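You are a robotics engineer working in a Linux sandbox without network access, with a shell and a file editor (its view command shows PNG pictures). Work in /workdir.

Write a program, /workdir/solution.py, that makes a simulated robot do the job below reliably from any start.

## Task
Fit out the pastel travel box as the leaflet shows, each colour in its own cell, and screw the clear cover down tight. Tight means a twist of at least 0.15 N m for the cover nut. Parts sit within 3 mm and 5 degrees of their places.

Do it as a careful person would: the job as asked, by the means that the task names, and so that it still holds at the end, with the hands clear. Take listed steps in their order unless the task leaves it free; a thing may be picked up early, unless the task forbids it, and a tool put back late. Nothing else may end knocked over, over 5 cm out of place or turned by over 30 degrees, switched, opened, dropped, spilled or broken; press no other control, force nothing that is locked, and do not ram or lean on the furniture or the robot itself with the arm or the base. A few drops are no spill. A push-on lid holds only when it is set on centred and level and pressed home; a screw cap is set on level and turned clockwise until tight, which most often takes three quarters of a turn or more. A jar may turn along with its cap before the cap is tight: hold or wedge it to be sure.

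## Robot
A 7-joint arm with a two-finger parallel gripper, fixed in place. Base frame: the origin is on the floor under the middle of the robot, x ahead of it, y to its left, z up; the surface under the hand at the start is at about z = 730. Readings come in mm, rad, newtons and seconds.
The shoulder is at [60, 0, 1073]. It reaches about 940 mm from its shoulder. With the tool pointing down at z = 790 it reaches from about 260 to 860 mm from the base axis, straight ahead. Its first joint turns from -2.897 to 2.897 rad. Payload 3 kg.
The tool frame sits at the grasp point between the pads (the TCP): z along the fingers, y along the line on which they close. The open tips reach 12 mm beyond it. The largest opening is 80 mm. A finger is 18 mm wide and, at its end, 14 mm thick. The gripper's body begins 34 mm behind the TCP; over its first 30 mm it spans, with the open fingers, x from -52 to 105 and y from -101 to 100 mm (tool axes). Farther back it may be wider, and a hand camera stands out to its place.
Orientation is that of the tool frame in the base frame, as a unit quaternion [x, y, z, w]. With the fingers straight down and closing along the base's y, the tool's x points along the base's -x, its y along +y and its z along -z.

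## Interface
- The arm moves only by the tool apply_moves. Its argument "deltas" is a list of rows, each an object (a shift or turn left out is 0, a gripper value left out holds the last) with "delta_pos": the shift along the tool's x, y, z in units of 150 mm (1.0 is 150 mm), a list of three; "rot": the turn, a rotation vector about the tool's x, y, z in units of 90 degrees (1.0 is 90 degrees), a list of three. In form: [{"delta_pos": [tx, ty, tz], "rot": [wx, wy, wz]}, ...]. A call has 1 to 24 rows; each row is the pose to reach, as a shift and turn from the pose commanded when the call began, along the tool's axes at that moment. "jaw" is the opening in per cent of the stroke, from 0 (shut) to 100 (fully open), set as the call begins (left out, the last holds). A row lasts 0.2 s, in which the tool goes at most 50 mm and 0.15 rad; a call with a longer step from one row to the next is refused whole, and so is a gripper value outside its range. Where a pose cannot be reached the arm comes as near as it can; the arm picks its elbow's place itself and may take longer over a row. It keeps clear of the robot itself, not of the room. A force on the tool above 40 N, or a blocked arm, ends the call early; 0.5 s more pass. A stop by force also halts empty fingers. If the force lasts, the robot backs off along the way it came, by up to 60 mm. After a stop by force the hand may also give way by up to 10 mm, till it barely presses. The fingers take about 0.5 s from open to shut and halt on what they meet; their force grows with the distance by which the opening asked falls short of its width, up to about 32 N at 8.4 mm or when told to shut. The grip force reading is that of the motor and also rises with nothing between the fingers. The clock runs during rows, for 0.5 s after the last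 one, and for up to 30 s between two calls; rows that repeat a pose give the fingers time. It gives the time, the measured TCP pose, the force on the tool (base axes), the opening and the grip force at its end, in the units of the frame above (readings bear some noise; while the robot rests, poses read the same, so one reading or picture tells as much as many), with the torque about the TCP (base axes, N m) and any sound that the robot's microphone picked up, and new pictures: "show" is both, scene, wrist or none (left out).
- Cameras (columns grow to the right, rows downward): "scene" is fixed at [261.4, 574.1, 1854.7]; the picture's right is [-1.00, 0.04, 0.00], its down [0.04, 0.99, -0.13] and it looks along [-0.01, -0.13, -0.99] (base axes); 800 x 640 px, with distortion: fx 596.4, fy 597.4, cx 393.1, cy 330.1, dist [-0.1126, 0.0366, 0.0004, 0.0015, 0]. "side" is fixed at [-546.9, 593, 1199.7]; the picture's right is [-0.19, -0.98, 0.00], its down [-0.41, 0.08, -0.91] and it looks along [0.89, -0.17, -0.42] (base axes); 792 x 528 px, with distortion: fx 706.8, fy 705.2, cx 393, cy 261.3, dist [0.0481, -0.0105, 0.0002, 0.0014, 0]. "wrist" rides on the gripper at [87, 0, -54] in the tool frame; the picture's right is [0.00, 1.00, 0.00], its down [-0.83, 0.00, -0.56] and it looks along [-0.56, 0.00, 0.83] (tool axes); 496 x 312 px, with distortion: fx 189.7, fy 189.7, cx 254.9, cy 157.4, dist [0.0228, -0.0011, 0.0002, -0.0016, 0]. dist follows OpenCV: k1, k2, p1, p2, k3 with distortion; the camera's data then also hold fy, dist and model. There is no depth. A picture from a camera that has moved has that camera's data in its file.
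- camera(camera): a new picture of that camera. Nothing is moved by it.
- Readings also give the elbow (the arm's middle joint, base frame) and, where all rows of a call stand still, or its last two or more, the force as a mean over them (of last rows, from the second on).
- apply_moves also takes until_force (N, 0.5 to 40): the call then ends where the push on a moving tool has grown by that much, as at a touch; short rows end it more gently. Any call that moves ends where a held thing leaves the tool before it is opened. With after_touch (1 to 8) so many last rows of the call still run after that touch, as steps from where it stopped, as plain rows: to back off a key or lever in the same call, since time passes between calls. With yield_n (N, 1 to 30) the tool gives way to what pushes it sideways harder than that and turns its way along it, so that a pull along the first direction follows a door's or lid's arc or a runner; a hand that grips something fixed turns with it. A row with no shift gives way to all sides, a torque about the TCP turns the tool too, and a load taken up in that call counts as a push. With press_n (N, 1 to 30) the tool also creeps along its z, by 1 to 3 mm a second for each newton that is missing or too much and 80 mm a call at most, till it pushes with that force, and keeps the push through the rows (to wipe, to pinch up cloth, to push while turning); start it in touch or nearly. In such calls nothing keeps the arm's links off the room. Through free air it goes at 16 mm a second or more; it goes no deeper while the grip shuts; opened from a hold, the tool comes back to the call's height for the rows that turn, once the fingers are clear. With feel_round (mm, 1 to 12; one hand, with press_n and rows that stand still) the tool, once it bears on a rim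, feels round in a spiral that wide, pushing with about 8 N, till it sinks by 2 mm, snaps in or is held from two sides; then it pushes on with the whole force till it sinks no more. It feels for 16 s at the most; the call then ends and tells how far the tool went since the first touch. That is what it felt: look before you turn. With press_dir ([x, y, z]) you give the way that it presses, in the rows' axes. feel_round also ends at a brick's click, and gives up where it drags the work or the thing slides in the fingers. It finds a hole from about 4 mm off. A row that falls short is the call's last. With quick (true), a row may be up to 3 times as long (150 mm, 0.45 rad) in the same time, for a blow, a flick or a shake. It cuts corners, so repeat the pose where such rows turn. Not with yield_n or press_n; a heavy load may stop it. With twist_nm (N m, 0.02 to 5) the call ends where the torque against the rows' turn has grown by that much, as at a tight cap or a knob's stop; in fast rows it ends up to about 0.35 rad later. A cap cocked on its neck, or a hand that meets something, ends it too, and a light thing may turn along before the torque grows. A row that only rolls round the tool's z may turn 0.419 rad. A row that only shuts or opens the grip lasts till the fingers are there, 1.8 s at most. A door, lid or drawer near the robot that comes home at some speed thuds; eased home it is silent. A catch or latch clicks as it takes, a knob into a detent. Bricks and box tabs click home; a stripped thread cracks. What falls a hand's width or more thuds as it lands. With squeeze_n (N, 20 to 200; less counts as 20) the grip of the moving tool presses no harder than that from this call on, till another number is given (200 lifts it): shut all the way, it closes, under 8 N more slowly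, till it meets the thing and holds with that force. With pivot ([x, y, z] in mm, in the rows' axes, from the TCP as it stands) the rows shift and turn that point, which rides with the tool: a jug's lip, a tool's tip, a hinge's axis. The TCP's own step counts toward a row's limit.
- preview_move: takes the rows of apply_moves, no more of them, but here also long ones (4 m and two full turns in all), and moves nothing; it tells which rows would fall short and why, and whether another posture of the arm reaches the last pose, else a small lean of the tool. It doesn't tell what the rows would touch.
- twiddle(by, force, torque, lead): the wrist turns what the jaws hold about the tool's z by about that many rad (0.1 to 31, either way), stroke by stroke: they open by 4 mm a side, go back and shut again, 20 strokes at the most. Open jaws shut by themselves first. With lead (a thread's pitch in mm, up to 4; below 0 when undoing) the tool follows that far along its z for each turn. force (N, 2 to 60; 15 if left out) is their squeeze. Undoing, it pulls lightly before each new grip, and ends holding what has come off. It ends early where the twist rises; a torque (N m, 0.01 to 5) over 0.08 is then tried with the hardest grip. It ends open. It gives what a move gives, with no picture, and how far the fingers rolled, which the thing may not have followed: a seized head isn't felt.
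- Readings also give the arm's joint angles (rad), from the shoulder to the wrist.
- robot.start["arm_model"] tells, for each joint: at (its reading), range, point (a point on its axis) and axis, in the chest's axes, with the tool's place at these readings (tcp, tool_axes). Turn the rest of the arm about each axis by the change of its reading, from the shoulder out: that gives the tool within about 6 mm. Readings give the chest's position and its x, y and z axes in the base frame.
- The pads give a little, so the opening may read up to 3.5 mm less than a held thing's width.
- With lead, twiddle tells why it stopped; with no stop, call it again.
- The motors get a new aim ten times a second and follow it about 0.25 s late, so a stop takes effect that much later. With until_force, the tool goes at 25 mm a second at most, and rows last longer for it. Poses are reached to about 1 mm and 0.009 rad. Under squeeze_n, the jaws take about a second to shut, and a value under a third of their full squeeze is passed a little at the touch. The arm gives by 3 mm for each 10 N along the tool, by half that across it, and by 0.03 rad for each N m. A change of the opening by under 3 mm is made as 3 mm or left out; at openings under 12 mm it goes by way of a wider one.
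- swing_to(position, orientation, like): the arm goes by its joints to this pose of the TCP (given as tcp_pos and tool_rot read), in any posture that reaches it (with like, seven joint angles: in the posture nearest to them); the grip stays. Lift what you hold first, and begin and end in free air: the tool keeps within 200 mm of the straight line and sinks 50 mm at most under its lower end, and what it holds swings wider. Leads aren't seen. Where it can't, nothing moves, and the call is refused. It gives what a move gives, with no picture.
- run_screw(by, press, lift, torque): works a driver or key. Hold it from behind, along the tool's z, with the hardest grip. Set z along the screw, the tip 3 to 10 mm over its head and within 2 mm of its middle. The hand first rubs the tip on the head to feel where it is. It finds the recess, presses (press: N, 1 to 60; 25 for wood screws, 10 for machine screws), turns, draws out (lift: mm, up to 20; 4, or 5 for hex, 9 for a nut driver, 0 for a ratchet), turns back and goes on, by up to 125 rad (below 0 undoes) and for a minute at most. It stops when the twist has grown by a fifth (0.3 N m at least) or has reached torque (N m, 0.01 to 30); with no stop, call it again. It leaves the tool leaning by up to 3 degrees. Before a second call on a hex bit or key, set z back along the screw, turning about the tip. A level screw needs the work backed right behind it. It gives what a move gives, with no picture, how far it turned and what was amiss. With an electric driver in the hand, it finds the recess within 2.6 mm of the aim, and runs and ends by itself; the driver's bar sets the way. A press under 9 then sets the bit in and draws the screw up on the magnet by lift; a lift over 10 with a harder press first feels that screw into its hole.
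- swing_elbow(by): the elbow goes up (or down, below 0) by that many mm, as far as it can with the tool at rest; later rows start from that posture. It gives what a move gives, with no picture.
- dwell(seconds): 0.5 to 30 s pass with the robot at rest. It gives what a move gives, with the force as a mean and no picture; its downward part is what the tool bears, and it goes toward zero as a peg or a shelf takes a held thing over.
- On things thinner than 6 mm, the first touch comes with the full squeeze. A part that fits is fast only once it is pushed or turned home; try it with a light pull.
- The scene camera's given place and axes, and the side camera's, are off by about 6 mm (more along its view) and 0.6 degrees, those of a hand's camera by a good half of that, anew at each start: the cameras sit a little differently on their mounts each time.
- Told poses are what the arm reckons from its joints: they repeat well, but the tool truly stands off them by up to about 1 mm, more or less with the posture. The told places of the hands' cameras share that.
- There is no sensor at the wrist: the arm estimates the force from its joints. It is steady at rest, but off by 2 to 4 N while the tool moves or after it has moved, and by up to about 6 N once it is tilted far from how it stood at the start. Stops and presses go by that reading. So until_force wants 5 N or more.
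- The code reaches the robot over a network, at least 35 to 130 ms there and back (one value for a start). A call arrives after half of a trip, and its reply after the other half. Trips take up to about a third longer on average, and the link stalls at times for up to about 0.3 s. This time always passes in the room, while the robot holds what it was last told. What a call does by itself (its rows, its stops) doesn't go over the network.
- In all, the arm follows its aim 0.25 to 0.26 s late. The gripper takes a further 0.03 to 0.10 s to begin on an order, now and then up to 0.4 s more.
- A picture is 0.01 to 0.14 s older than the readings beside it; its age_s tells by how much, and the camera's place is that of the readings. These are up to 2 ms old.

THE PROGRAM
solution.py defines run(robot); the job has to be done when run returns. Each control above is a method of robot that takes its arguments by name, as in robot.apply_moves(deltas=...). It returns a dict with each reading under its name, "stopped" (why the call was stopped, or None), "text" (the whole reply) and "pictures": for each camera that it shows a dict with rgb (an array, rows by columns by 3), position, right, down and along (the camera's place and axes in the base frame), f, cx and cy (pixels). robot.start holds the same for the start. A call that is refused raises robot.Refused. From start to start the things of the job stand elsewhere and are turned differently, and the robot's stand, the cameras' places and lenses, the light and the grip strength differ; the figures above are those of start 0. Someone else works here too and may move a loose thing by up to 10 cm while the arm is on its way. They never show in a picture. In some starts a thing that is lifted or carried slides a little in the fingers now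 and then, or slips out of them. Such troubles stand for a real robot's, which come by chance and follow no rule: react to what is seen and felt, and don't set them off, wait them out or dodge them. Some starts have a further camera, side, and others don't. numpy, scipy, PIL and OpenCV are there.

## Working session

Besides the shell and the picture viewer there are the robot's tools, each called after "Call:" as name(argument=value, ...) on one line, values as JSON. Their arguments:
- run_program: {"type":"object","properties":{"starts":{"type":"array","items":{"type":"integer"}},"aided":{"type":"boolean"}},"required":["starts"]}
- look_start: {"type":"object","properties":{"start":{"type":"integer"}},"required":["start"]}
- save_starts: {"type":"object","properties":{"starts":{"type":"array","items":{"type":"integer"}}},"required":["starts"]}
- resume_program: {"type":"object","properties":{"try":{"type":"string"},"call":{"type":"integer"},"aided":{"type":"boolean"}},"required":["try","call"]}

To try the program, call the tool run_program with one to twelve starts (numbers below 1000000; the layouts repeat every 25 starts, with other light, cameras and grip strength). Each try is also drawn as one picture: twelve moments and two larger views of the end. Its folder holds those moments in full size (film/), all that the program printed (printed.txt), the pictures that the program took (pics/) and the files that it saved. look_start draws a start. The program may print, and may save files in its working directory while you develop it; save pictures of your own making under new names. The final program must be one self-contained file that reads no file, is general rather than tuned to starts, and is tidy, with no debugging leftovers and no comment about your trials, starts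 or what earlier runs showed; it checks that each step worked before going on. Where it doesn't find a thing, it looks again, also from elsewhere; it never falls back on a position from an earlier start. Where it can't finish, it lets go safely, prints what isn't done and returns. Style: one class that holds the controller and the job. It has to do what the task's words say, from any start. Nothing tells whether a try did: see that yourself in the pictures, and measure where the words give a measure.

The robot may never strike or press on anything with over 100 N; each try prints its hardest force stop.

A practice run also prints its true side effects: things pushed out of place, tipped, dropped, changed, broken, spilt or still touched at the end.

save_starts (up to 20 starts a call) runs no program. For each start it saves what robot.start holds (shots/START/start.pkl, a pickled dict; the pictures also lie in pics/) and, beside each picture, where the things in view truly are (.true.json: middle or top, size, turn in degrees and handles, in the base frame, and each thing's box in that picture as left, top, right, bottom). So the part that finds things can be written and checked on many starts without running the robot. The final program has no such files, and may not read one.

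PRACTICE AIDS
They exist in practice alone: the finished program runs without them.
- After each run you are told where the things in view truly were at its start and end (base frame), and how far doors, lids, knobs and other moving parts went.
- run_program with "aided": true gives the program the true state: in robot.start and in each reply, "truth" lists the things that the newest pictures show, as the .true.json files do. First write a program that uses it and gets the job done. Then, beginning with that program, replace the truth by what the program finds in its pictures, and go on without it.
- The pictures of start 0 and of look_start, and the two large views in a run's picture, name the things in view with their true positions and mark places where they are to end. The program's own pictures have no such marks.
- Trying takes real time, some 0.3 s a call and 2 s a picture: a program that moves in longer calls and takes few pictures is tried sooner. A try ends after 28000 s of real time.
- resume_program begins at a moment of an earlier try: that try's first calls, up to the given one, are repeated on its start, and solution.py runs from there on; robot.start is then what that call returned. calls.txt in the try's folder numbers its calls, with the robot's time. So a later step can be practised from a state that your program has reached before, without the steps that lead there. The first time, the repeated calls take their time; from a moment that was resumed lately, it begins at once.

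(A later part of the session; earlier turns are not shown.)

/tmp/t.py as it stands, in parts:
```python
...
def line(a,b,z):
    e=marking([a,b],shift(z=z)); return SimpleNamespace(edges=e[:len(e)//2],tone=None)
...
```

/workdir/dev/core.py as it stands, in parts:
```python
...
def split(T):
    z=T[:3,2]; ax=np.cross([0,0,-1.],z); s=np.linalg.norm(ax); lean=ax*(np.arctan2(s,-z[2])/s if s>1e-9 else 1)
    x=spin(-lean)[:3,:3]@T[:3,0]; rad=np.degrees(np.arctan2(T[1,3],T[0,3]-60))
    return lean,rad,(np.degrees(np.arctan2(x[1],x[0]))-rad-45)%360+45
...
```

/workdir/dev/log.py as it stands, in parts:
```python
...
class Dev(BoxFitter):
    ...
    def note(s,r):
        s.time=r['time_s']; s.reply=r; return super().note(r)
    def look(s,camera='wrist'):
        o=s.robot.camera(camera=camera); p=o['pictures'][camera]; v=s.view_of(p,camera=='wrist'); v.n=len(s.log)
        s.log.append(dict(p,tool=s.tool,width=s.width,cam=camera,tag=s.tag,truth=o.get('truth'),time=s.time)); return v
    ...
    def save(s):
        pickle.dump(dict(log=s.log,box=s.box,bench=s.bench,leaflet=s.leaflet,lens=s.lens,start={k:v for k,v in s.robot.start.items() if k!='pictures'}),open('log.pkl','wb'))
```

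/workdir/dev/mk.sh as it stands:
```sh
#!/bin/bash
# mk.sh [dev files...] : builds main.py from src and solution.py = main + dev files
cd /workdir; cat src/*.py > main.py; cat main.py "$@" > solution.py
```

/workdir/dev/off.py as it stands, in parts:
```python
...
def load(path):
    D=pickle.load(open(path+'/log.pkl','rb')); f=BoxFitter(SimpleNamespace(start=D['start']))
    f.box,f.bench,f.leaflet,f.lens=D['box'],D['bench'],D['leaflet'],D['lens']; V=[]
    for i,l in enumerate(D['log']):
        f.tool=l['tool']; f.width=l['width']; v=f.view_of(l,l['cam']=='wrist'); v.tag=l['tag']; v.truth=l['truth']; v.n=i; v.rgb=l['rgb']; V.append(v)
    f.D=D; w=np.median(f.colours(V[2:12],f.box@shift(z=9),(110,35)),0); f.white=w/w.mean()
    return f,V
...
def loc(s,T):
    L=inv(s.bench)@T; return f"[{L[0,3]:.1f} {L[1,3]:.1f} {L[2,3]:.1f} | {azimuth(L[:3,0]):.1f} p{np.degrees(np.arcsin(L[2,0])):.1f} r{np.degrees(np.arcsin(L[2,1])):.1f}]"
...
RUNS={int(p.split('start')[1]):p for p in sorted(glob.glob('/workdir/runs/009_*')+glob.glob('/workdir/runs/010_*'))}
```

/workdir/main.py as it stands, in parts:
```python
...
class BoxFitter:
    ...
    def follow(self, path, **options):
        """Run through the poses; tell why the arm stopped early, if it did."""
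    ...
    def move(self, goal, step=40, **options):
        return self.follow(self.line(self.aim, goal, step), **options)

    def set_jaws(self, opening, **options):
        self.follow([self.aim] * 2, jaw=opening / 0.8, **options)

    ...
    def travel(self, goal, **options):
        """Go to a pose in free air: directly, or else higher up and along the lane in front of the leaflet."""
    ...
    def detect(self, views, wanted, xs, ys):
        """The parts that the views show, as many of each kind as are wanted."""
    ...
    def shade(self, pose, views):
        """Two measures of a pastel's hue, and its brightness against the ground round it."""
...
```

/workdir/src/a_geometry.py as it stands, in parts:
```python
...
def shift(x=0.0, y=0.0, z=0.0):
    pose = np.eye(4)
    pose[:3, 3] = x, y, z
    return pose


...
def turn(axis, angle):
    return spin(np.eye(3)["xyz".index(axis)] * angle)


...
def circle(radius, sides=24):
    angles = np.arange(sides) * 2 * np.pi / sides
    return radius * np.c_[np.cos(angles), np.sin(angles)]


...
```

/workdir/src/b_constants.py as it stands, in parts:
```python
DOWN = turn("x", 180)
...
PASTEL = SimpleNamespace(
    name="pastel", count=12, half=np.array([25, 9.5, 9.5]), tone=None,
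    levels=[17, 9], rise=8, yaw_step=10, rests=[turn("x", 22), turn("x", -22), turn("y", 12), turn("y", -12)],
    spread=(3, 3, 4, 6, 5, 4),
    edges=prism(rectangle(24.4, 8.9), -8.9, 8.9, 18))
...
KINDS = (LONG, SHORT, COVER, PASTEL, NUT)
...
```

```bash
cd /workdir && cat src/e_box.py src/f_parts.py dev/log.py dev/x3.py dev/off.py dev/t_det.py dev/sh.py
```

```text
    def find_box(self):
        """Find the box and the leaflet, and calibrate the hand camera on the box."""
        for angle in (0, 20, -40, 60, -80):
            self.move(shift(z=max(0, 1100 - self.aim[2, 3]) if angle else 0) @ self.aim, jaw=100)
            self.move(turn("z", angle) @ self.aim)
            score, pose = max((self.spot_box(self.look(name)) for name in ("scene", "wrist")), key=lambda s: s[0])
            if score < 0.5:
                continue
            if pose[:3, 1] @ (pose[:3, 3] - self.shoulder) < 0:
                pose = pose @ turn("z", 180)
            self.box = self.bench = pose
            self.leaflet = pose @ shift(y=153)
            if self.calibrate():
                return
        raise Trouble("the box is not to be seen")

    def calibrate(self):
        self.travel(self.bench @ shift(0, -30, 200) @ turn("z", -90) @ DOWN)
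        views = [self.look()]
        score, pose = self.spot_box(views[0])
        if score < 0.5:
            return False
        pose = pose @ turn("z", 180 * (pose[:3, 0] @ self.bench[:3, 0] < 0))
        self.box, _ = self.fit(BOX, pose, views, (8, 8, 3, 0, 0, 3), moved(pose, BOX.solids), 400)
        self.bench = self.box
        self.leaflet, _ = self.fit(LEAFLET, self.box @ shift(y=153), views, (15, 15, 0, 0, 0, 3), starts=400)
        for x, y, yaw, pitch, roll in ((0, 0, -90, 20, 0), (0, 0, -90, 0, 18), (0, 0, -90, 0, -18),
                                       (-40, -10, -45, 10, 0), (-60, 0, 0, 10, 0), (0, 20, -90, -15, 0),
                                       (40, -10, -135, 10, 0), (60, 0, -175, 10, 0), (0, 0, -90, 0, 0)):
            goal = self.bench @ shift(x, y, 115) @ turn("z", yaw) @ DOWN @ spin((roll, pitch, 0))
            if self.reaches(goal):
                self.travel(goal)
                views.append(self.look())
        self.box, _ = self.fit(BOX, self.box, views, (3, 3, 3, 0, 0, 1), self.fixtures(), 60, (2, 2, 2, 0.4, 0.4, 0.4))
        self.box[2, 3] = self.feel_height(self.box @ shift(z=FLOOR) @ turn("z", -90) @ DOWN) - FLOOR
        self.box, quality = self.fit(BOX, self.box, views, (1, 1, 0, 0, 0, 0.3), self.fixtures(), 20,
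                                     (1.5, 1.5, 1.5, 0.3, 0.3, 0.3))
        self.bench = self.box
        self.leaflet[2, 3] = self.box[2, 3]
        self.leaflet, _ = self.fit(LEAFLET, self.leaflet, views, (3, 3, 0, 0, 0, 1), moved(self.box, BOX.solids))
        floor = np.median(self.colours(views, self.box @ shift(z=FLOOR), (110, 35)), 0)
        self.white = floor / floor.mean()
        if self.handle_showing(self.box @ turn("z", 180), views) > self.handle_showing(self.box, views) + 0.2:
            self.box = self.box @ turn("z", 180)
        return quality > 0.5

    def handle_showing(self, pose, views):
        """How much brass is seen where the handle belongs."""
        return np.median(np.log(self.colours(views, pose @ shift(0, -83, 16), (35, 3)) + 15) @ WARM)

    def feel_height(self, spot):
        """Touch a level surface with the shut fingers and give its height."""
        self.travel(spot @ shift(z=-45), jaw=0)
        self.move(spot @ shift(z=-22))
        if not self.move(spot, 4, until_force=5):
            raise Trouble("there is no surface where one was seen")
        self.follow([self.aim @ shift(z=1.5)] * 2)
        height = self.tool[2, 3] - 12
        self.move(spot @ shift(z=-70), jaw=100)
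        return height

    def vantage(self, target, yaw, height):
        """A tool pose from which the hand camera looks down on a point, as steeply as can be."""
        obstacles = self.obstacles()
        for raised, turned, pitch in product((0, 50), (0, -30, 30, -60, 60, -90, 90), (20, 10, 0, -12, -25)):
            pose = self.bench @ turn("z", yaw + turned) @ DOWN @ turn("y", pitch)
            gaze = pose[:3, :3] @ [-0.375, 0, 0.927]
            pose[:3, 3] = target + gaze * (height + raised) / gaze[2] - pose[:3, :3] @ [87, 0, -54]
            if self.reaches(pose) and self.clearance([pose], obstacles) > 20:
                return pose
        return None

    # ---- the loose parts ----

    def plan(self, views, level, xs, ys):
        """Fuse views on a level above the mat into plans of oriented edges, warm colour and brightness."""
        x, y = np.meshgrid(xs, ys)
        points = carry(self.bench, np.dstack([x, y, 0 * x + level]))
        sums, total = np.zeros((4,) + x.shape, np.float32), 1e-3
        for view in views:
            image, valid = self.plan_view(view, self.bench @ shift(z=level), xs, ys,
                                          moved(self.leaflet, LEAFLET.solids[:1]))
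            weight = cv2.erode(np.uint8(valid), np.ones((3, 3))) * unit(points - self.eye(view)[:3, 3])[..., 2] ** 4
            logs = np.log(image / self.white + 15, dtype=np.float32)
            light = logs.mean(2, keepdims=True)
            tones = np.dstack([light, 2 * (logs - light)]) / 8
            square = ((cv2.Sobel(tones, -1, 1, 0) + 1j * cv2.Sobel(tones, -1, 0, 1)) ** 2).sum(2)
            edge = square / (abs(square) + 0.06 * np.sqrt(abs(square)) + 1e-9)
            sums += weight * np.array([edge.real, edge.imag, np.clip((logs @ WARM - 0.12) / 0.25, 0, 1), light[..., 0]])
            total = total + weight
        return sums / total

    @staticmethod
    def likeness(kind, plans, yaw):
        """How much the plans look like a part turned by yaw, at every place."""
        cosines, sines, warm, light = plans
        if kind is PASTEL:
            edge = cosines * np.cos(np.radians(2 * yaw), dtype="f") + sines * np.sin(np.radians(2 * yaw), dtype="f")
            sides = np.array([-taps(edge, yaw, range(-18, 19, 6), [y]).mean(0) for y in (-9, 9)]
                             + [taps(edge, yaw, [x], (-4, 0, 4)).mean(0) for x in (-24, 24)])
            return (sides.mean(0) + sides.min(0)) / 2 - 0.3 * taps(abs(edge), yaw, range(-15, 16, 6), [0]).mean(0)
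        if kind is SHORT or kind is LONG:
            end = kind.half[0]
            line = taps(warm, yaw, np.arange(6 - end, end - 4, 8), [0])
            flanks = [taps(warm, yaw, np.arange(6 - end, end - 4, 16), [y]).mean(0) for y in (-16, 16)]
            beyond = taps(warm, yaw, (-end - 10, -end - 5, end + 5, end + 10), [0]).mean(0)
            return (line.min(0) + line.mean(0)) / 2 - 0.7 * np.maximum(*flanks) - 0.3 * beyond
        disc = cv2.blur(warm, (7, 7))
        disc = disc - (taps(disc, 0, (-17, 17), (-17, 17)).mean(0) + taps(disc, 45, (-17, 17), (-17, 17)).mean(0)) / 2
        if kind is NUT:
            return disc
        ring = np.minimum(*(taps(light, angle, (-3.5, 3.5), (-3.5, 3.5)).min(0) for angle in (0, 45))) - light
        return np.minimum(taps(maximum_filter(ring, 5), yaw, (-STUD_X, STUD_X), [0]).min(0) * 5, 1) * disc

    def candidates(self, views, kinds, xs, ys):
        """Rough poses of parts on the mat or the table, the likeliest first."""
        x, y = np.meshgrid(xs, ys)
        in_box = abs(carry(inv(self.box) @ self.bench, np.dstack([x, y, 0 * x])))
        found = {kind.name: [] for kind in kinds}
        for level in {level for kind in kinds for level in kind.levels}:
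            plans = self.plan(views, level, xs, ys)
            plans[:3] *= (in_box[..., 0] > 164) | (in_box[..., 1] > 72)
            for kind in (kind for kind in kinds if level in kind.levels):
                best, yaws = np.zeros(x.shape), np.zeros(x.shape)
                for yaw in np.arange(0, 180, kind.yaw_step):
                    score = self.likeness(kind, plans, yaw)
                    yaws[score > best] = yaw
                    best = np.maximum(best, score)
                peaks = (best == maximum_filter(best, 11)) & (best > 0.12)
                found[kind.name] += [(s, self.bench @ shift(u, v, level - kind.rise) @ turn("z", yaw))
                                     for s, u, v, yaw in zip(best[peaks], x[peaks], y[peaks], yaws[peaks])]
        return {name: sorted(poses, key=lambda c: -c[0]) for name, poses in found.items()}

    def facing_views(self, views, pose, count=4):
        """The views that show a place best."""
        def merit(view):
            way = pose[:3, 3] - self.eye(view)[:3, 3]
            return self.sight(view, carry(pose, CORNERS * 12))[1].mean() * -way[2] / norm(way) ** 2

        return [view for view in sorted(views, key=merit, reverse=True)[:count] if merit(view) > 0]

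    def examine(self, kind, pose, views, solids):
        """Fit a part at a rough pose, upright or, if that agrees badly, in the other ways that it can lie."""
        best, quality = self.fit(kind, pose, views, kind.spread, solids)
        for rest in kind.rests if quality < 0.55 else ():
            other, agreement = self.fit(kind, pose @ rest, views, (3, 3, 4, 6, 6, 4), solids)
            if agreement - 0.06 > quality:
                best, quality = other, agreement - 0.06
        return best, quality

    def detect(self, views, wanted, xs, ys):
        """The parts that the views show, as many of each kind as are wanted."""
        kinds = [kind for kind in KINDS if wanted[kind.name]]
        candidates, parts = self.candidates(views, kinds, xs, ys), []
        for kind in kinds:
            tried, fits = [], []
            for score, pose in candidates[kind.name]:
                taken = [solid for part in parts for solid in moved(part.pose, part.kind.solids)]
                if any(norm((pose - other)[:2, 3]) < 12 for other in tried) or len(tried) > wanted[kind.name] + 4:
                    continue
                if taken and gaps([(pose, np.array([1, 1, 12]))], taken).min() < 0 and kind is not COVER:
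                    continue
                tried.append(pose)
                fits.append((*self.examine(kind, pose, self.facing_views(views, pose), self.fixtures() + taken), score))
            for pose, quality, score in sorted(fits, key=lambda f: -f[1] - 0.3 * f[2]):
                taken = self.fixtures() + [solid for part in parts for solid in moved(part.pose, part.kind.solids)]
                full = sum(part.kind is kind for part in parts) == wanted[kind.name]
                if quality > 0.33 and not full and gaps(moved(pose, kind.solids), taken).min() > -3:
                    parts.append(SimpleNamespace(kind=kind, pose=pose, quality=quality, colour=None, placed=False))
        return parts

    def shade(self, pose, views):
        """Two measures of a pastel's hue, and its brightness against the ground round it."""
        shades = []
        for view in self.facing_views(views, pose):
            face = np.median(self.colours([view], pose @ shift(z=9.5), (18, 5)), 0)
            ground = np.median(self.colours([view], pose @ shift(z=-9.5), (70, 70)), 0)
            red, green, blue = np.log(face / self.white + 10)
            shades.append([red - green, green - blue, np.log((face.max() + 10) / (ground.max() + 10))])
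        return np.median(shades, 0)



import pickle, time
class Dev(BoxFitter):
    def __init__(s,robot):
        s.log=[]; s.tag=''; s.t0=time.time(); s.time=0; super().__init__(robot)
    def note(s,r):
        s.time=r['time_s']; s.reply=r; return super().note(r)
    def look(s,camera='wrist'):
        o=s.robot.camera(camera=camera); p=o['pictures'][camera]; v=s.view_of(p,camera=='wrist'); v.n=len(s.log)
        s.log.append(dict(p,tool=s.tool,width=s.width,cam=camera,tag=s.tag,truth=o.get('truth'),time=s.time)); return v
    def loc(s,T):
        L=inv(s.bench)@T; return f"[{L[0,3]:.1f} {L[1,3]:.1f} {L[2,3]:.1f} | {azimuth(L[:3,0]):.1f} p{np.degrees(np.arcsin(L[2,0])):.1f} r{np.degrees(np.arcsin(L[2,1])):.1f}]"
    def save(s):
        pickle.dump(dict(log=s.log,box=s.box,bench=s.bench,leaflet=s.leaflet,lens=s.lens,start={k:v for k,v in s.robot.start.items() if k!='pictures'}),open('log.pkl','wb'))
class X(Dev):
    def fit(s,kind,*a,**k):
        t=time.time(); r=super().fit(kind,*a,**k); print('fit',len(kind.edges),np.round(r[0][:3,3],2),round(azimuth(r[0][:3,0]),2),round(r[1],2),np.round(s.lens[:3,3],2),np.round(rotation_of(s.lens),2),round(time.time()-t,1),file=open('dbg.txt','a')); return r
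    def settle(s,g):
        e=inv(g)@s.tool
        if norm(e[:3,3])>1.5 or norm(rotation_of(e))>.9 or abs(s.joints[2])>.7: print('settle',s.loc(g),np.round(e[:3,3],1),np.round(rotation_of(e),1),s.joints,np.round(s.posture(g),2),file=open('dbg.txt','a'))
        super().settle(g)
def run(robot):
    s=X(robot)
    try:
        s.find_box(); print('leaflet',s.loc(s.leaflet),'box',s.loc(s.box))
        s.tag='A'
        for x,y in [(0,110),(250,110),(430,110),(430,-110),(250,-110),(0,-110),(-250,-110),(-480,-110),(-480,110),(-250,110)]:
            g=s.vantage(carry(s.bench,[x,y,10]),-90,230)
            if g is None: print('none',x,y); continue
            s.travel(g); s.look()
        s.tag='B'
        for x in (-540,-400,-260,-120,20,160,300,420):
            g=s.vantage(carry(s.bench,[x,0,10]),0,230)
            if g is None: print('none',x); continue
            s.travel(g); s.look()
    finally: s.save(); print('done',s.time,time.time()-s.t0)
import sys,pickle,json,glob,time; sys.path.insert(0,'/workdir'); sys.path.insert(0,'/workdir/dev')
from main import *
from sheet import sheet
def load(path):
    D=pickle.load(open(path+'/log.pkl','rb')); f=BoxFitter(SimpleNamespace(start=D['start']))
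    f.box,f.bench,f.leaflet,f.lens=D['box'],D['bench'],D['leaflet'],D['lens']; V=[]
    for i,l in enumerate(D['log']):
        f.tool=l['tool']; f.width=l['width']; v=f.view_of(l,l['cam']=='wrist'); v.tag=l['tag']; v.truth=l['truth']; v.n=i; v.rgb=l['rgb']; V.append(v)
    f.D=D; w=np.median(f.colours(V[2:12],f.box@shift(z=9),(110,35)),0); f.white=w/w.mean()
    return f,V
def truths(V):
    T=[]
    for v in V:
        for t in v.truth or []:
            if not any(u['name']==t['name'] and norm(np.subtract(u['centre'],t['centre']))<8 for u in T): T.append(t)
    return T
def loc(s,T):
    L=inv(s.bench)@T; return f"[{L[0,3]:.1f} {L[1,3]:.1f} {L[2,3]:.1f} | {azimuth(L[:3,0]):.1f} p{np.degrees(np.arcsin(L[2,0])):.1f} r{np.degrees(np.arcsin(L[2,1])):.1f}]"
def draw(f,v,items,sc=2):
    im=cv2.resize(v.rgb,None,fx=sc,fy=sc,interpolation=cv2.INTER_CUBIC)
    for kind,pose in items:
        e=kind.edges; c=inv(pose)@f.eye(v); fa=(np.einsum("nfk,nk->nf", e[:, 4:], c[:3, 3] - e[:, 0]) > 0).any(1)
        px,ok=f.sight(v,carry(pose,e[:,0]))
        for p in px[ok&fa]: cv2.circle(im,tuple(np.round(((p+.5)*sc-.5)*16).astype(int)),10,(0,255,0),-1,cv2.LINE_AA,4)
    return im
RUNS={int(p.split('start')[1]):p for p in sorted(glob.glob('/workdir/runs/009_*')+glob.glob('/workdir/runs/010_*'))}
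from off import *
S=[]
for k in map(int,sys.argv[1:]):
    f,V=load(RUNS[k]); T=truths(V); V=[v for v in V if v.tag]; t=time.time()
    P=f.detect(V,{k.name:k.count for k in KINDS},np.arange(-640,500,2.),np.arange(-226,250,2.)); print('==',k,round(time.time()-t,1),len(P),end=' ')
    off=(f.box@shift(0,-10,0))[:3,3]-[t for t in T if 'box' in t['name']][0]['centre']; off[2]=f.box[2,3]-738.7
    print({kd.name[:5]:round(min([p.quality for p in P if p.kind is kd]+[1]),2) for kd in KINDS})
    for p in P:
        m=[u for u in T if p.kind.name in u['name'] and norm(np.subtract(u['centre'],p.pose[:3,3]))<15]; tilt=angle_between(p.pose[:3,2],UP)
        e=[(np.round((p.pose[:3,3]-off-u['centre'])@f.bench[:3,:3],1).tolist(),round(float(wrap(azimuth(p.pose[:3,0])-u['yaw'],180)),1),u['tilt']) for u in m]
        for u in m: T.remove(u)
        if tilt>9 or p.quality<.42 or (e and (norm(e[0][0])>2.5 or abs(e[0][1])>2.5 or e[0][2]%90>5)) or (not e and 'div' in p.kind.name): print('  ',p.kind.name,round(p.quality,2),loc(f,p.pose),e)
        if p.kind is PASTEL: S.append(f.shade(p.pose,V))
    for u in T:
        if 'box' not in u['name']: print('   MISSED',u['name'],np.round(carry(inv(f.bench),u['centre'])),u['tilt'])
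np.save(f'/tmp/S{sys.argv[1]}.npy',S)
import sys,pickle; sys.path.insert(0,'/workdir/dev')
from sheet import sheet
L=pickle.load(open(sys.argv[1]+'/log.pkl','rb'))['log']; idx=eval(sys.argv[2]); cols=int(sys.argv[3]); sc=float(sys.argv[4])
sheet([L[i]['rgb'] for i in idx],'/tmp/a.png',cols,sc,[f"{i} {L[i].get('tag','')}" for i in idx])
```

View /workdir/start0/pics/000_scene.png

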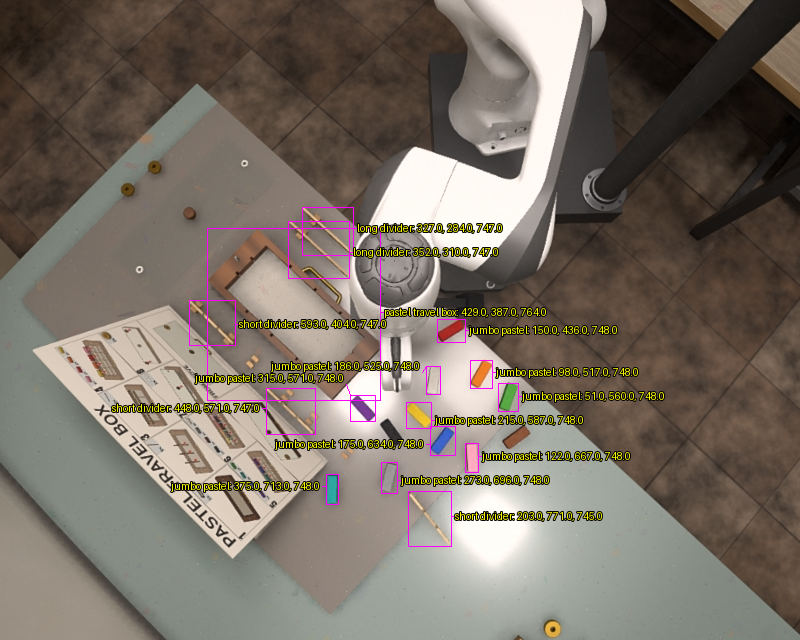

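```bash
cd /workdir && cat dev/core.py dev/x1.py dev/x2.py dev/sheet.py; ls runs/010_start1 runs/007_start0; cat runs/007_start0/calls.txt | head -30; python -c "
import numpy as np
np.set_printoptions(precision=2,suppress=True,linewidth=200)
S=np.load('/tmp/S0.npy');print(S.shape); S2=np.load('/tmp/S7.npy');print(S2.shape)
"
```

```text
import numpy as np, cv2, pickle, time
from scipy.spatial.transform import Rotation
inv=np.linalg.inv
def shift(x=0.,y=0.,z=0.):
    T=np.eye(4); T[:3,3]=x,y,z; return T
def spin(rv):
    T=np.eye(4); T[:3,:3]=cv2.Rodrigues(np.asarray(rv,float))[0]; return T
def turn(axis,deg): return spin(np.eye(3)['xyz'.index(axis)]*np.radians(deg))
def rotvec(T): return Rotation.from_matrix(T[:3,:3]).as_rotvec()
DOWN=turn('x',180)
def split(T):
    z=T[:3,2]; ax=np.cross([0,0,-1.],z); s=np.linalg.norm(ax); lean=ax*(np.arctan2(s,-z[2])/s if s>1e-9 else 1)
    x=spin(-lean)[:3,:3]@T[:3,0]; rad=np.degrees(np.arctan2(T[1,3],T[0,3]-60))
    return lean,rad,(np.degrees(np.arctan2(x[1],x[0]))-rad-45)%360+45
class C:
    def __init__(s,robot):
        s.r=robot; s.log=[]; s.note(robot.start); s.aim=s.tool.copy()
        s.box=shift(435.24,394.71,738.7)@turn('z',np.degrees(-.7842))
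    def note(s,o):
        s.o=o; s.tool=shift(*o['tcp_pos']); s.tool[:3,:3]=Rotation.from_quat(o['tool_rot']).as_matrix(); s.width=o['width']; return o
    def follow(s,path,**kw):
        for i in range(0,len(path),24):
            part=path[i:i+24]; rel=[inv(s.aim)@T for T in part]
            o=s.note(s.r.apply_moves(deltas=[{'delta_pos':list(T[:3,3]/150),'rot':list(rotvec(T)/(np.pi/2))} for T in rel],**kw))
            if o['stopped'] or 'press_n' in kw or 'yield_n' in kw: s.aim=s.tool.copy()
            else: s.aim=part[-1].copy()
            if o['stopped']: break
        return o
    def line(s,A,B,step=40,astep=7.5):
        la,ra,ha=split(A); lb,rb,hb=split(B); dr=(rb-ra+180)%360-180; dy=hb-ha+dr
        n=max(1,int(np.ceil(max(np.linalg.norm(B[:3,3]-A[:3,3])/step,(abs(dy)+np.degrees(np.linalg.norm(lb-la)))/astep))))
        return [shift(*(A[:3,3]*(1-t)+B[:3,3]*t))@spin(la*(1-t)+lb*t)@turn('z',ra+ha+dy*t)@DOWN for t in np.arange(1,n+1)/n]
    def move(s,T,step=40,hold=0,**kw):
        o=s.follow(s.line(s.aim,T,step)+[T]*hold,**kw); s.rep(); return o
    def jaw(s,mm,**kw):
        o=s.follow([s.aim]*2,jaw=mm/.8,**kw); s.rep(); return o
    def rep(s,t=''):
        L=inv(s.box)@s.tool; l,r,h=split(L); o=s.o
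        print(t,o['time_s'],np.round(L[:3,3],1),np.round(np.degrees(l[:2]),1),round((r+h+180)%360-180,1),'F',np.round(s.box[:3,:3].T@o['ft_force'],1),'M',np.round(s.box[:3,:3].T@o['moment'],2),'w',o['width'],o['gripper_force'],(o['stopped'] or '')[:70], [l for l in o['text'].split('\n') if 'sound' in l.lower()])
    def at(s,x,y,z,yaw=0,roll=0,pitch=0): return s.box@shift(x,y,z)@turn('z',yaw)@DOWN@turn('x',roll)@turn('y',pitch)
    def pic(s,tag='',cam='wrist'):
        o=s.r.camera(camera=cam); d=dict(o['pictures'][cam]); d.update(tool=s.tool.copy(),tag=tag,cam=cam,width=s.width,truth=o.get('truth')); s.log.append(d); s.save(); return d
    def truth(s,o=None,name='div'):
        for t in (o or s.log[-1])['truth'] or []:
            if name in t['name']: print('   T',t['name'],np.round((inv(s.box)@[*t['centre'],1])[:3],1),t['yaw']+45,t['tilt'])
    def save(s): pickle.dump(s.log,open('log.pkl','wb'))
def run(robot):
    c=C(robot)
    c.move(c.at(0,0,200,180),jaw=14/.8)
    G=c.at(104,118,19,180,-17)
    print(G[:3,2]@c.box[:3,:3])
    if (G[:3,2]@c.box[:3,:3])[1]<0: G=c.at(104,118,19,180,17)
    c.move(shift(0,0,60)@G); c.pic('hover')
    c.move(shift(0,0,15)@G); c.move(G,step=5,until_force=8); c.pic('at')
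    c.jaw(0); c.pic('shut'); c.truth()
    c.move(shift(0,0,10)@G,step=3); c.pic('lift'); c.truth()
    c.move(shift(0,0,70)@G); c.move(c.at(64,0,100,180)); c.pic('up'); c.truth()
    c.move(c.at(64,0,60,-90)); c.pic('over'); c.truth()
    c.move(c.at(64,0,53,-90),hold=1); c.pic('near'); c.pic('side','side');c.truth()
    o=c.move(c.at(64,0,26,-90),step=3,until_force=6); c.pic('down'); c.truth(); print(o['text'])
def run(robot):
    c=C(robot); rep=c.rep; c.rep=lambda *a:None
    for dx,dy,dw in [(0,0,0),(1,0,0),(-1,0,0),(2,0,0),(-2,0,0),(0,1,0),(0,-1,0),(0,2,0),(0,-2,0),(0,3,0),(0,0,1),(0,0,-1),(0,0,0)]:
        c.move(c.at(64+dx,dy,52,-90+dw),step=10,hold=1); rep(f'{dx,dy,dw} start')
        c.move(c.at(64+dx,dy,30,-90+dw),step=3,until_force=6); rep('    end')
        c.move(shift(0,0,52+738.7-c.aim[2,3])@c.aim,step=10)
    c.pic('a'); c.truth(name='box')
    for dx,dy,dw in [(2,0,0),(-2,2,0),(1,-1,1.5),(0,0,-1.5)]:
        c.move(c.at(64+dx,dy,52,-90+dw),step=10,hold=1); rep(f'{dx,dy,dw} start')
        o=c.move(c.at(64+dx,dy,30,-90+dw),step=3,until_force=6); rep('    end')
        if o['stopped']:
            o=c.follow([c.aim]*3,press_n=10,feel_round=4); rep('    feel'); print(o['text'].split('time_s')[0][:400])
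        c.move(shift(0,0,52+738.7-c.aim[2,3])@c.aim,step=10)
        c.pic('a'); c.truth(name='box')
import pickle,sys,numpy as np,cv2
from PIL import Image
def sheet(ims,out,cols=3,sc=1.3,labels=None):
    o=[]
    for k,im in enumerate(ims):
        im=cv2.resize(im,None,fx=sc,fy=sc,interpolation=cv2.INTER_CUBIC)
        if labels: cv2.putText(im,str(labels[k]),(5,16),0,.5,(255,255,0),1)
        o.append(im)
    h=max(i.shape[0] for i in o); w=max(i.shape[1] for i in o)
    o=[np.pad(i,((0,h-i.shape[0]),(0,w-i.shape[1]),(0,0))) for i in o]
    while len(o)%cols: o.append(o[0]*0)
    Image.fromarray(np.vstack([np.hstack(o[i:i+cols]) for i in range(0,len(o),cols)])).save(out)
if __name__=='__main__':
    L=pickle.load(open(sys.argv[1],'rb')); idx=eval(sys.argv[2]); cols=int(sys.argv[3]); sc=float(sys.argv[4])
    sheet([L[i]['rgb'] for i in idx],'/tmp/a.png',cols,sc,[f"{i} {L[i].get('tag','')}" for i in idx])
runs/007_start0:
calls.txt
film
film.png
log.pkl
pics
printed.txt
solution.py

runs/010_start1:
calls.txt
dbg.txt
film
film.png
log.pkl
pics
printed.txt
solution.py
1 2.0 s apply_moves
2 3.7 s apply_moves
3 3.8 s camera
4 4.7 s apply_moves
5 5.9 s apply_moves
6 5.9 s camera
7 7.1 s apply_moves
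8 7.2 s camera
9 8.5 s apply_moves
10 8.6 s camera
11 9.6 s apply_moves
12 10.9 s apply_moves
13 11.0 s camera
14 14.2 s apply_moves
15 14.2 s camera
16 15.2 s apply_moves
17 15.2 s camera
18 15.3 s camera
19 17.7 s apply_moves
20 17.8 s camera
(84, 3)
(72, 3)
```

```bash
cd /workdir/dev && cat > t_p0.py <<'E'
from off import *
np.set_printoptions(precision=2,suppress=True,linewidth=200)
f,V=load(RUNS[0]); V=[v for v in V if v.tag]
P=f.detect(V,{k.name:k.count for k in KINDS},np.arange(-640,500,2.),np.arange(-226,250,2.))
for p in P: print(p.kind.name,round(p.quality,2),loc(f,p.pose), f.shade(p.pose,V) if p.kind is PASTEL else '')
print(f.box, f.lens)
E
python t_p0.py; python - <<'E'
import numpy as np, matplotlib
E
```

```text
long divider 0.63 [0.1 -119.0 8.6 | 0.2 p0.1 r-0.9] 
long divider 0.54 [0.2 -155.5 8.0 | 0.1 p-0.0 r-2.2] 
short divider 0.56 [-116.9 133.9 9.1 | 0.0 p0.4 r1.7] 
short divider 0.55 [104.0 118.5 8.8 | -0.0 p0.1 r1.3] 
short divider 0.59 [-431.4 101.1 7.3 | 171.2 p-7.0 r-1.4] 
cover 0.64 [283.0 0.8 2.9 | 90.1 p0.3 r-0.0] 
pastel 0.65 [-389.9 -155.7 9.6 | 111.9 p-0.0 r1.7] [-0.7   0.79  0.25]
pastel 0.66 [-277.6 35.6 10.6 | 169.5 p-0.9 r-0.5] [ 0.   -0.1  -0.98]
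pastel 0.63 [-292.7 -20.2 9.7 | 0.3 p-0.2 r3.5] [0.13 1.32 0.62]
pastel 0.63 [-355.0 -15.4 10.0 | 96.9 p1.1 r1.5] [-0.52 -0.76  0.29]
pastel 0.62 [-451.6 -112.1 0.8 | 78.5 p-0.6 r2.4] [ 0.37  0.27 -0.19]
pastel 0.63 [-211.0 39.9 9.9 | -5.1 p-0.4 r2.6] [ 0.55 -0.9   0.16]
pastel 0.61 [-326.1 -152.5 9.4 | 102.7 p-0.8 r2.6] [0.56 0.98 0.62]
pastel 0.59 [-414.7 -29.8 10.2 | 136.5 p0.4 r0.2] [ 0.4  -0.21  0.5 ]
pastel 0.6 [-268.9 183.0 9.5 | 131.0 p0.7 r-4.0] [-1.27 -0.05  0.18]
pastel 0.54 [-231.9 -173.5 9.0 | 75.2 p-0.6 r1.5] [1.23 0.03 0.5 ]
pastel 0.48 [-269.5 -84.4 9.3 | 124.5 p0.2 r-0.8] [-0.02 -0.03  0.65]
pastel 0.52 [-329.1 97.4 8.8 | 119.2 p0.1 r-1.5] [-0.04 -0.09  0.1 ]
nut 0.72 [416.3 51.1 6.8 | 0.0 p1.0 r-3.1] 
nut 0.68 [409.8 -17.0 6.6 | 0.0 p2.1 r-1.6] 
[[  0.71   0.71   0.   434.99]
 [ -0.71   0.71   0.   394.83]
 [  0.     0.     1.   738.4 ]
 [  0.     0.     0.     1.  ]] [[ 1.    0.   -0.   -1.33]
 [-0.    1.   -0.    0.68]
 [ 0.    0.    1.    0.43]
 [ 0.    0.    0.    1.  ]]Traceback (most recent call last):
  File "<stdin>", line 1, in <module>
ModuleNotFoundError: No module named 'matplotlib'
```

```bash
cd /workdir && python - <<'E'
import numpy as np, cv2
S=np.r_[np.load('/tmp/S0.npy'),np.load('/tmp/S7.npy')]
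im=np.full((600,1000,3),255,np.uint8)
for i,s in enumerate(S):
    cv2.circle(im,(int(250+s[0]*150),int(350-s[1]*150)),3,(0,0,0),-1)
    cv2.circle(im,(int(750+s[0]*150),int(300-s[2]*150)),3,(0,0,255),-1)
cv2.line(im,(250,0),(250,600),(0,200,0));cv2.line(im,(0,350),(500,350),(0,200,0));cv2.line(im,(750,0),(750,600),(0,200,0));cv2.line(im,(500,300),(1000,300),(0,200,0))
cv2.imwrite('/tmp/a.png',im)
E
```

```text
(no output)
```

View /tmp/a.png

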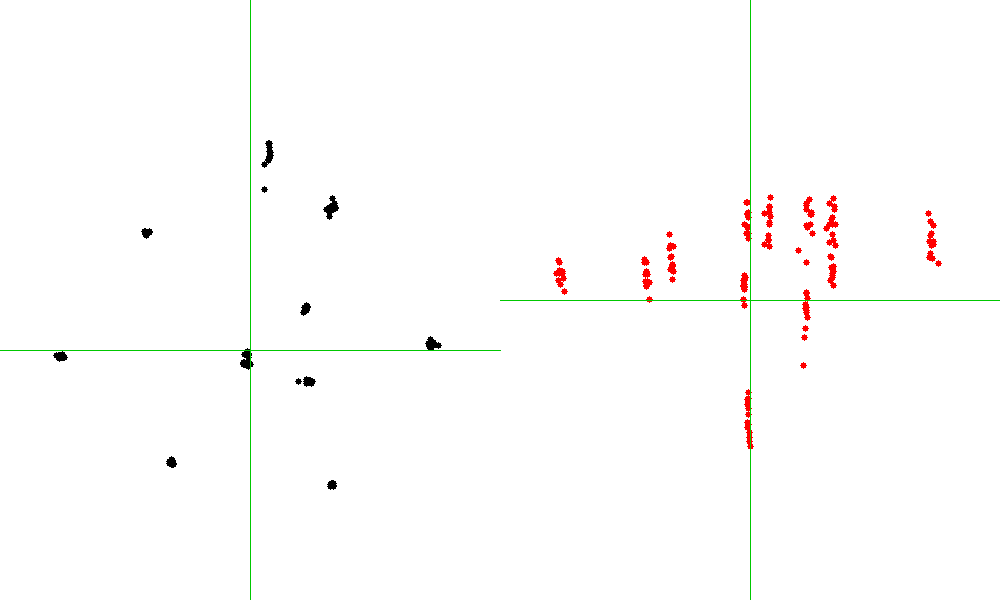

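```bash
cd /workdir && python - <<'E'
import pickle,numpy as np
D=pickle.load(open('runs/009_start0/log.pkl','rb'))
open('dev/s0.py','w').write(f'''
class P(Dev):
    def __init__(s,robot):
        super().__init__(robot)
        s.box=s.bench=np.array({D['box'].tolist()}); s.leaflet=np.array({D['leaflet'].tolist()}); s.lens=np.array({D['lens'].tolist()})
    def at(s,x,y,z,yaw=0,roll=0,pitch=0): return s.box@shift(x,y,z)@turn('z',yaw)@DOWN@turn('x',roll)@turn('y',pitch)
    def rep(s,t=''):
        o=s.reply; R=s.box[:3,:3].T
        print(t,o['time_s'],s.loc(s.tool),'F',np.round(R@o['ft_force'],1),'M',np.round(R@o['moment'],2),'w',o['width'],o['gripper_force'],(o['stopped'] or '')[:70],[l for l in o['text'].split('\\n') if 'sound' in l.lower()] or '')
    def said(s): print('   >>',s.reply['text'].split('time_s')[0][:600])
''')
E
cat > dev/x4.py <<'E'
def run(robot):
    s=P(robot)
    try:
        s.travel(s.at(283,0.8,100,-8)); s.travel(s.at(283,0.8,60,-8),jaw=36/.8); s.look()
        s.move(s.at(283,0.8,21,-8),6,until_force=8); s.rep('at'); s.look()
        s.set_jaws(0); s.rep('shut'); s.look()
        s.move(s.at(283,0.8,110,-8),20); s.rep('up'); s.look()
        s.move(s.at(0,0,110,-98)); s.look(); s.move(s.at(0,0,76,-98),10); s.rep('over'); s.look(); s.look('side')
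        s.move(s.at(0,0,46,-98),3,until_force=6); s.rep('down'); s.said(); s.look(); s.look('side')
    finally: s.save()
E
dev/mk.sh dev/log.py dev/s0.py dev/x4.py
```

```text
(no output)
```

Call:
run_program(starts=[0])

```text
start 0: the program ran to its end; ended at 18 s after 17 calls; force stops 0; side effects: tb cover is still touched; picture: runs/011_start0/film.png
truly, at the start (base frame, mm): pastel travel box middle [429.0, 387.0, 764.0], turned -45.0 degrees; short divider middle [203.0, 771.0, 745.0], turned 126.0 degrees; short divider middle [448.0, 571.0, 747.0], turned -45.0 degrees; short divider middle [593.0, 404.0, 747.0], turned -45.0 degrees; long divider middle [327.0, 284.0, 747.0], turned -45.0 degrees; long divider middle [352.0, 310.0, 747.0], turned -45.0 degrees; jumbo pastel middle [215.0, 587.0, 748.0], turned -46.0 degrees; jumbo pastel middle [98.0, 517.0, 748.0], turned 58.0 degrees; jumbo pastel middle [150.0, 436.0, 748.0], turned 30.0 degrees; jumbo pastel middle [122.0, 667.0, 748.0], turned -89.0 degrees; jumbo pastel middle [51.0, 560.0, 748.0], turned 67.0 degrees; jumbo pastel middle [375.0, 713.0, 748.0], turned -93.0 degrees; jumbo pastel middle [175.0, 634.0, 748.0], turned 51.0 degrees; jumbo pastel middle [315.0, 571.0, 748.0], turned -49.0 degrees; jumbo pastel middle [186.0, 525.0, 748.0], turned -101.0 degrees; jumbo pastel middle [273.0, 696.0, 748.0], turned -106.0 degrees
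truly, at the end (base frame, mm): pastel travel box middle [429.0, 387.0, 764.0], turned -45.0 degrees; short divider middle [203.0, 771.0, 745.0], turned 126.0 degrees; short divider middle [448.0, 571.0, 747.0], turned -45.0 degrees; short divider middle [593.0, 404.0, 747.0], turned -45.0 degrees; long divider middle [327.0, 284.0, 747.0], turned -45.0 degrees; long divider middle [352.0, 310.0, 747.0], turned -45.0 degrees; jumbo pastel middle [215.0, 587.0, 748.0], turned -46.0 degrees; jumbo pastel middle [98.0, 517.0, 748.0], turned 58.0 degrees; jumbo pastel middle [150.0, 436.0, 748.0], turned 30.0 degrees; jumbo pastel middle [122.0, 667.0, 748.0], turned -89.0 degrees; jumbo pastel middle [51.0, 560.0, 748.0], turned 67.0 degrees; jumbo pastel middle [375.0, 713.0, 748.0], turned -93.0 degrees; jumbo pastel middle [175.0, 634.0, 748.0], turned 51.0 degrees; jumbo pastel middle [315.0, 571.0, 748.0], turned -49.0 degrees; jumbo pastel middle [186.0, 525.0, 748.0], turned -101.0 degrees; jumbo pastel middle [273.0, 696.0, 748.0], turned -106.0 degrees
at 7.7 [282.9 0.7 21.6 | -8.0 p0.3 r0.0] F [ 0.9  0.2 -0.2] M [0.09 0.16 0.05] w 36.5 0.2  
shut 8.9 [282.8 0.6 21.5 | -8.0 p0.3 r0.0] F [ 0.1  0.3 -0.1] M [0.09 0.11 0.05] w 21.7 31.5  
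up 10.6 [282.9 0.7 110.8 | -8.0 p0.3 r0.0] F [-0.1 -1.3 -4.5] M [ 0.16 -0.04 -0.06] w 21.7 31.7  
over 15.2 [0.1 0.1 76.1 | -97.9 p-0.1 r-0.1] F [-0.1 -0.2 -1.2] M [-0.01 -0.03  0.03] w 21.7 31.6  
down 18.4 [1.0 0.4 51.2 | -97.8 p-0.1 r-0.1] F [-1.3  1.1 -3. ] M [-0.05 -0.19  0.06] w 21.7 32.4 stopped in row 11: the force on the tool changed by as much as was ask 
   >>
```

```bash
cd /workdir && python dev/sh.py runs/011_start0 "[0,2,3,4,5,7]" 2 1.3
```

```text
(no output)
```

View /tmp/a.png

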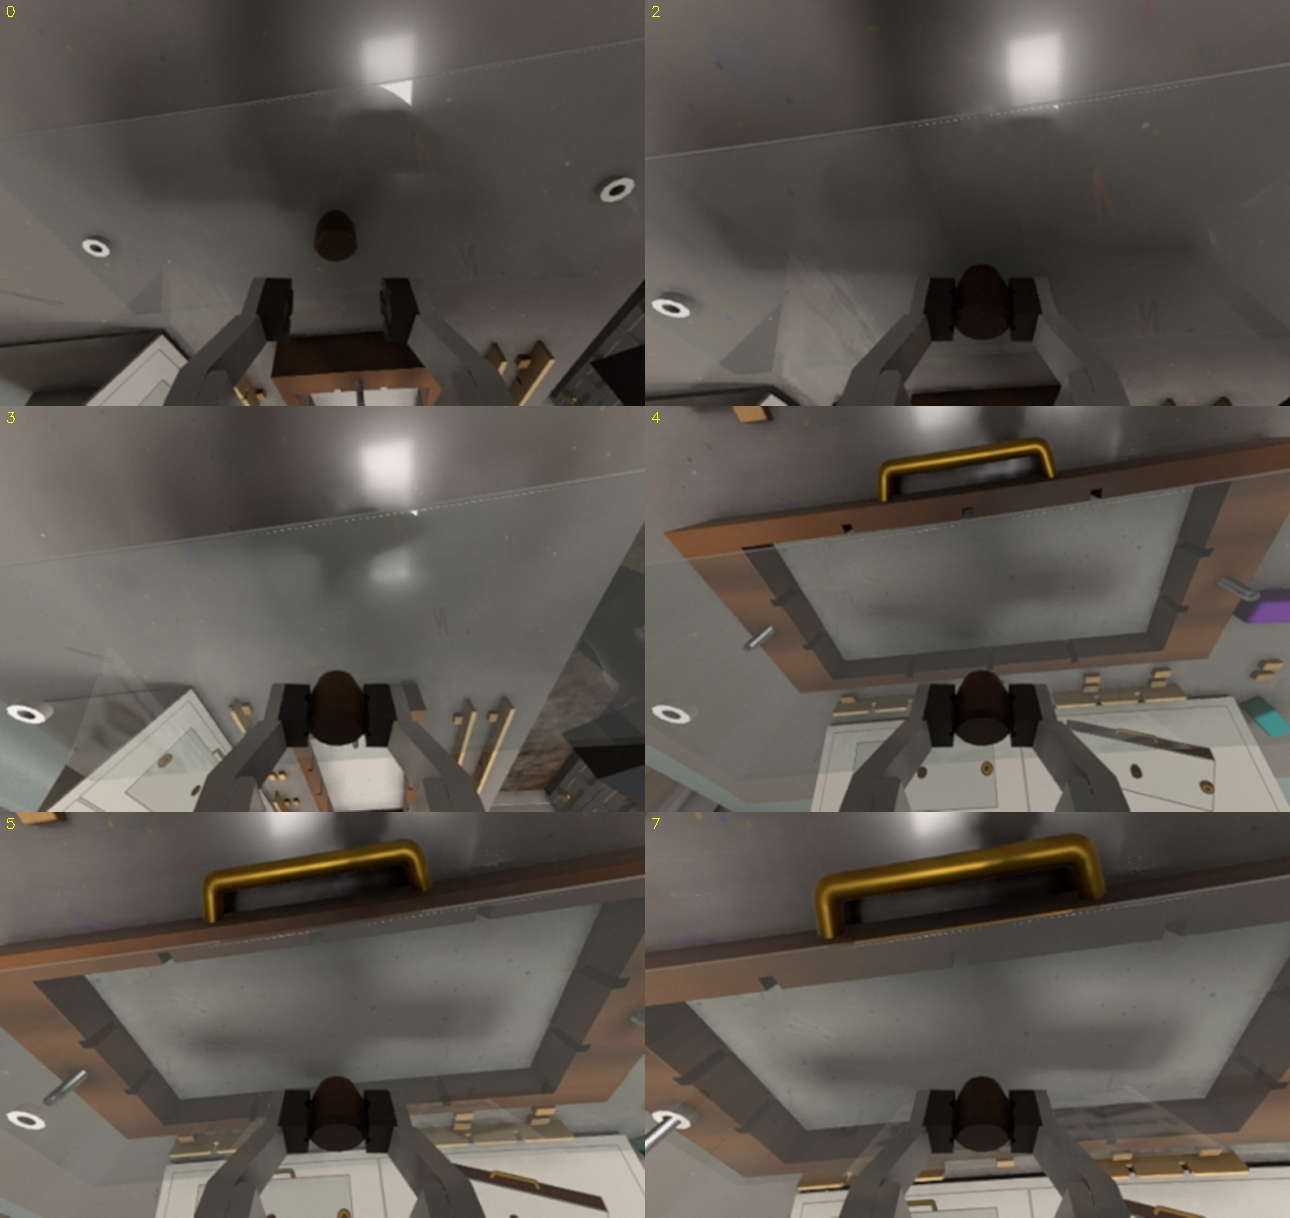

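```bash
cd /workdir && tail -4 runs/011_start0/calls.txt; cat > dev/x5.py <<'E'
def run(robot):
    s=P(robot)
    try:
        s.set_jaws(36); s.move(s.at(0,0,110,-98),20); s.look()
        s.travel(s.at(416.3,51.1,60,-45),jaw=40/.8); s.look()
        s.move(s.at(416.3,51.1,15,-45),6,until_force=8); s.rep('at'); s.look()
        s.set_jaws(0); s.rep('shut'); s.look()
        s.move(s.at(416.3,51.1,110,-45),20); s.rep('up'); s.look()
        s.move(s.at(144,0,110,-90)); s.look(); s.move(s.at(144,0,72,-90),10); s.rep('over'); s.look()
        s.move(s.at(144,0,46,-90),2,until_force=6); s.rep('down'); s.said(); s.look(); s.look('side')
        s.note(robot.twiddle(by=6.3,force=15,torque=0.25,lead=1)); s.rep('tw'); s.said(); s.look()
        s.note(robot.twiddle(by=31,force=15,torque=0.25,lead=1)); s.rep('tw'); s.said(); s.look()
        s.note(robot.twiddle(by=31,force=15,torque=0.25,lead=1)); s.rep('tw'); s.said(); s.look()
    finally: s.save()
E
dev/mk.sh dev/log.py dev/s0.py dev/x5.py
```

```text
14 15.4 s camera
15 18.4 s apply_moves
16 18.4 s camera
17 18.5 s camera
```

Call:
resume_program(try="011_start0", call=15)

```text
start 0: the program ran to its end; ended at 190 s after 24 calls; force stops 0; side effects: none; picture: runs/012_start0/film.png
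truly, at the start (base frame, mm): pastel travel box middle [429.0, 387.0, 764.0], turned -45.0 degrees; short divider middle [203.0, 771.0, 745.0], turned 126.0 degrees; short divider middle [448.0, 571.0, 747.0], turned -45.0 degrees; short divider middle [593.0, 404.0, 747.0], turned -45.0 degrees; long divider middle [327.0, 284.0, 747.0], turned -45.0 degrees; long divider middle [352.0, 310.0, 747.0], turned -45.0 degrees; jumbo pastel middle [215.0, 587.0, 748.0], turned -46.0 degrees; jumbo pastel middle [98.0, 517.0, 748.0], turned 58.0 degrees; jumbo pastel middle [150.0, 436.0, 748.0], turned 30.0 degrees; jumbo pastel middle [122.0, 667.0, 748.0], turned -89.0 degrees; jumbo pastel middle [51.0, 560.0, 748.0], turned 67.0 degrees; jumbo pastel middle [375.0, 713.0, 748.0], turned -93.0 degrees; jumbo pastel middle [175.0, 634.0, 748.0], turned 51.0 degrees; jumbo pastel middle [315.0, 571.0, 748.0], turned -49.0 degrees; jumbo pastel middle [186.0, 525.0, 748.0], turned -101.0 degrees; jumbo pastel middle [273.0, 696.0, 748.0], turned -106.0 degrees
truly, at the end (base frame, mm): pastel travel box middle [424.0, 384.0, 764.0], turned -47.0 degrees; short divider middle [203.0, 772.0, 745.0], turned 126.0 degrees; short divider middle [448.0, 571.0, 747.0], turned -45.0 degrees; short divider middle [593.0, 404.0, 747.0], turned -45.0 degrees; long divider middle [327.0, 284.0, 747.0], turned -45.0 degrees; long divider middle [352.0, 310.0, 747.0], turned -45.0 degrees; jumbo pastel middle [215.0, 587.0, 748.0], turned -46.0 degrees; jumbo pastel middle [98.0, 517.0, 748.0], turned 58.0 degrees; jumbo pastel middle [150.0, 436.0, 748.0], turned 30.0 degrees; jumbo pastel middle [122.0, 667.0, 748.0], turned -89.0 degrees; jumbo pastel middle [51.0, 560.0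, 748.0], turned 67.0 degrees; jumbo pastel middle [375.0, 713.0, 748.0], turned -93.0 degrees; jumbo pastel middle [175.0, 634.0, 748.0], turned 51.0 degrees; jumbo pastel middle [315.0, 571.0, 748.0], turned -49.0 degrees; jumbo pastel middle [186.0, 525.0, 748.0], turned -101.0 degrees; jumbo pastel middle [273.0, 696.0, 748.0], turned -106.0 degrees
at 25.9 [415.9 48.9 14.3 | -45.3 p-0.0 r-0.2] F [-0.   0.6  0.8] M [-0.06  0.01  0.  ] w 39.5 0.2  
shut 27.1 [415.8 49.0 14.2 | -45.3 p-0.0 r-0.2] F [-0.2  0.8  0.4] M [-0.08 -0.01  0.03] w 23.6 32.3  
up 28.9 [415.6 48.3 109.2 | -45.3 p0.2 r-0.0] F [-0.2 -0.2 -1.4] M [ 0.06 -0.05 -0.04] w 23.6 32.2  
over 32.6 [143.3 -0.7 71.3 | -90.3 p0.1 r0.0] F [-0.3  0.6  0. ] M [ 0.03 -0.11  0.08] w 23.6 31.3  
down 35.6 [143.2 -1.9 54.0 | -90.3 p0.2 r0.1] F [0.4 1.  0.9] M [-0.14  0.07  0.06] w 23.2 32.5 stopped in row 12: the force on the tool changed by as much as was ask 
   >> 
tw 63.1 [141.5 -3.7 53.1 | -91.5 p0.2 r0.1] F [-0.4 -1.1 -1.4] M [ 0.06 -0.05  0.04] w 37.2 0.0  
   >> 
tw 124.8 [142.3 -7.3 49.9 | 118.4 p0.7 r0.2] F [-0.5  1.1 -1.4] M [-0.02 -0.06  0.02] w 37.2 0.1  
   >> 
tw 190.1 [142.9 -9.7 46.7 | -77.8 p-0.5 r0.4] F [-0.6 -1.3 -1.1] M [ 0.12 -0.09  0.17] w 36.9 0.1 the twist at the wrist rose to the torque asked for 
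   >>
```

```bash
cd /workdir && cat runs/012_start0/calls.txt | tail -8; python dev/sh.py runs/012_start0 "[1,4,6,7,9,11]" 2 1.3
cat > dev/x6.py <<'E'
def run(robot):
    s=P(robot)
    try:
        print(robot.start['text']); print([k for k in robot.start])
        s.set_jaws(0); s.rep('shut')
        A=s.aim
        for k in range(1,13):
            s.follow([A@turn('z',2.5*k)]*3); s.rep(f'{k}')
        s.set_jaws(40); s.rep('open'); s.move(shift(z=80)@s.aim); s.look()
    finally: s.save()
E
dev/mk.sh dev/log.py dev/s0.py dev/x6.py
```

```text
32 35.7 s camera
33 35.7 s camera
34 63.1 s twiddle
35 63.2 s camera
36 124.8 s twiddle
37 124.8 s camera
38 190.1 s twiddle
39 190.1 s camera
```

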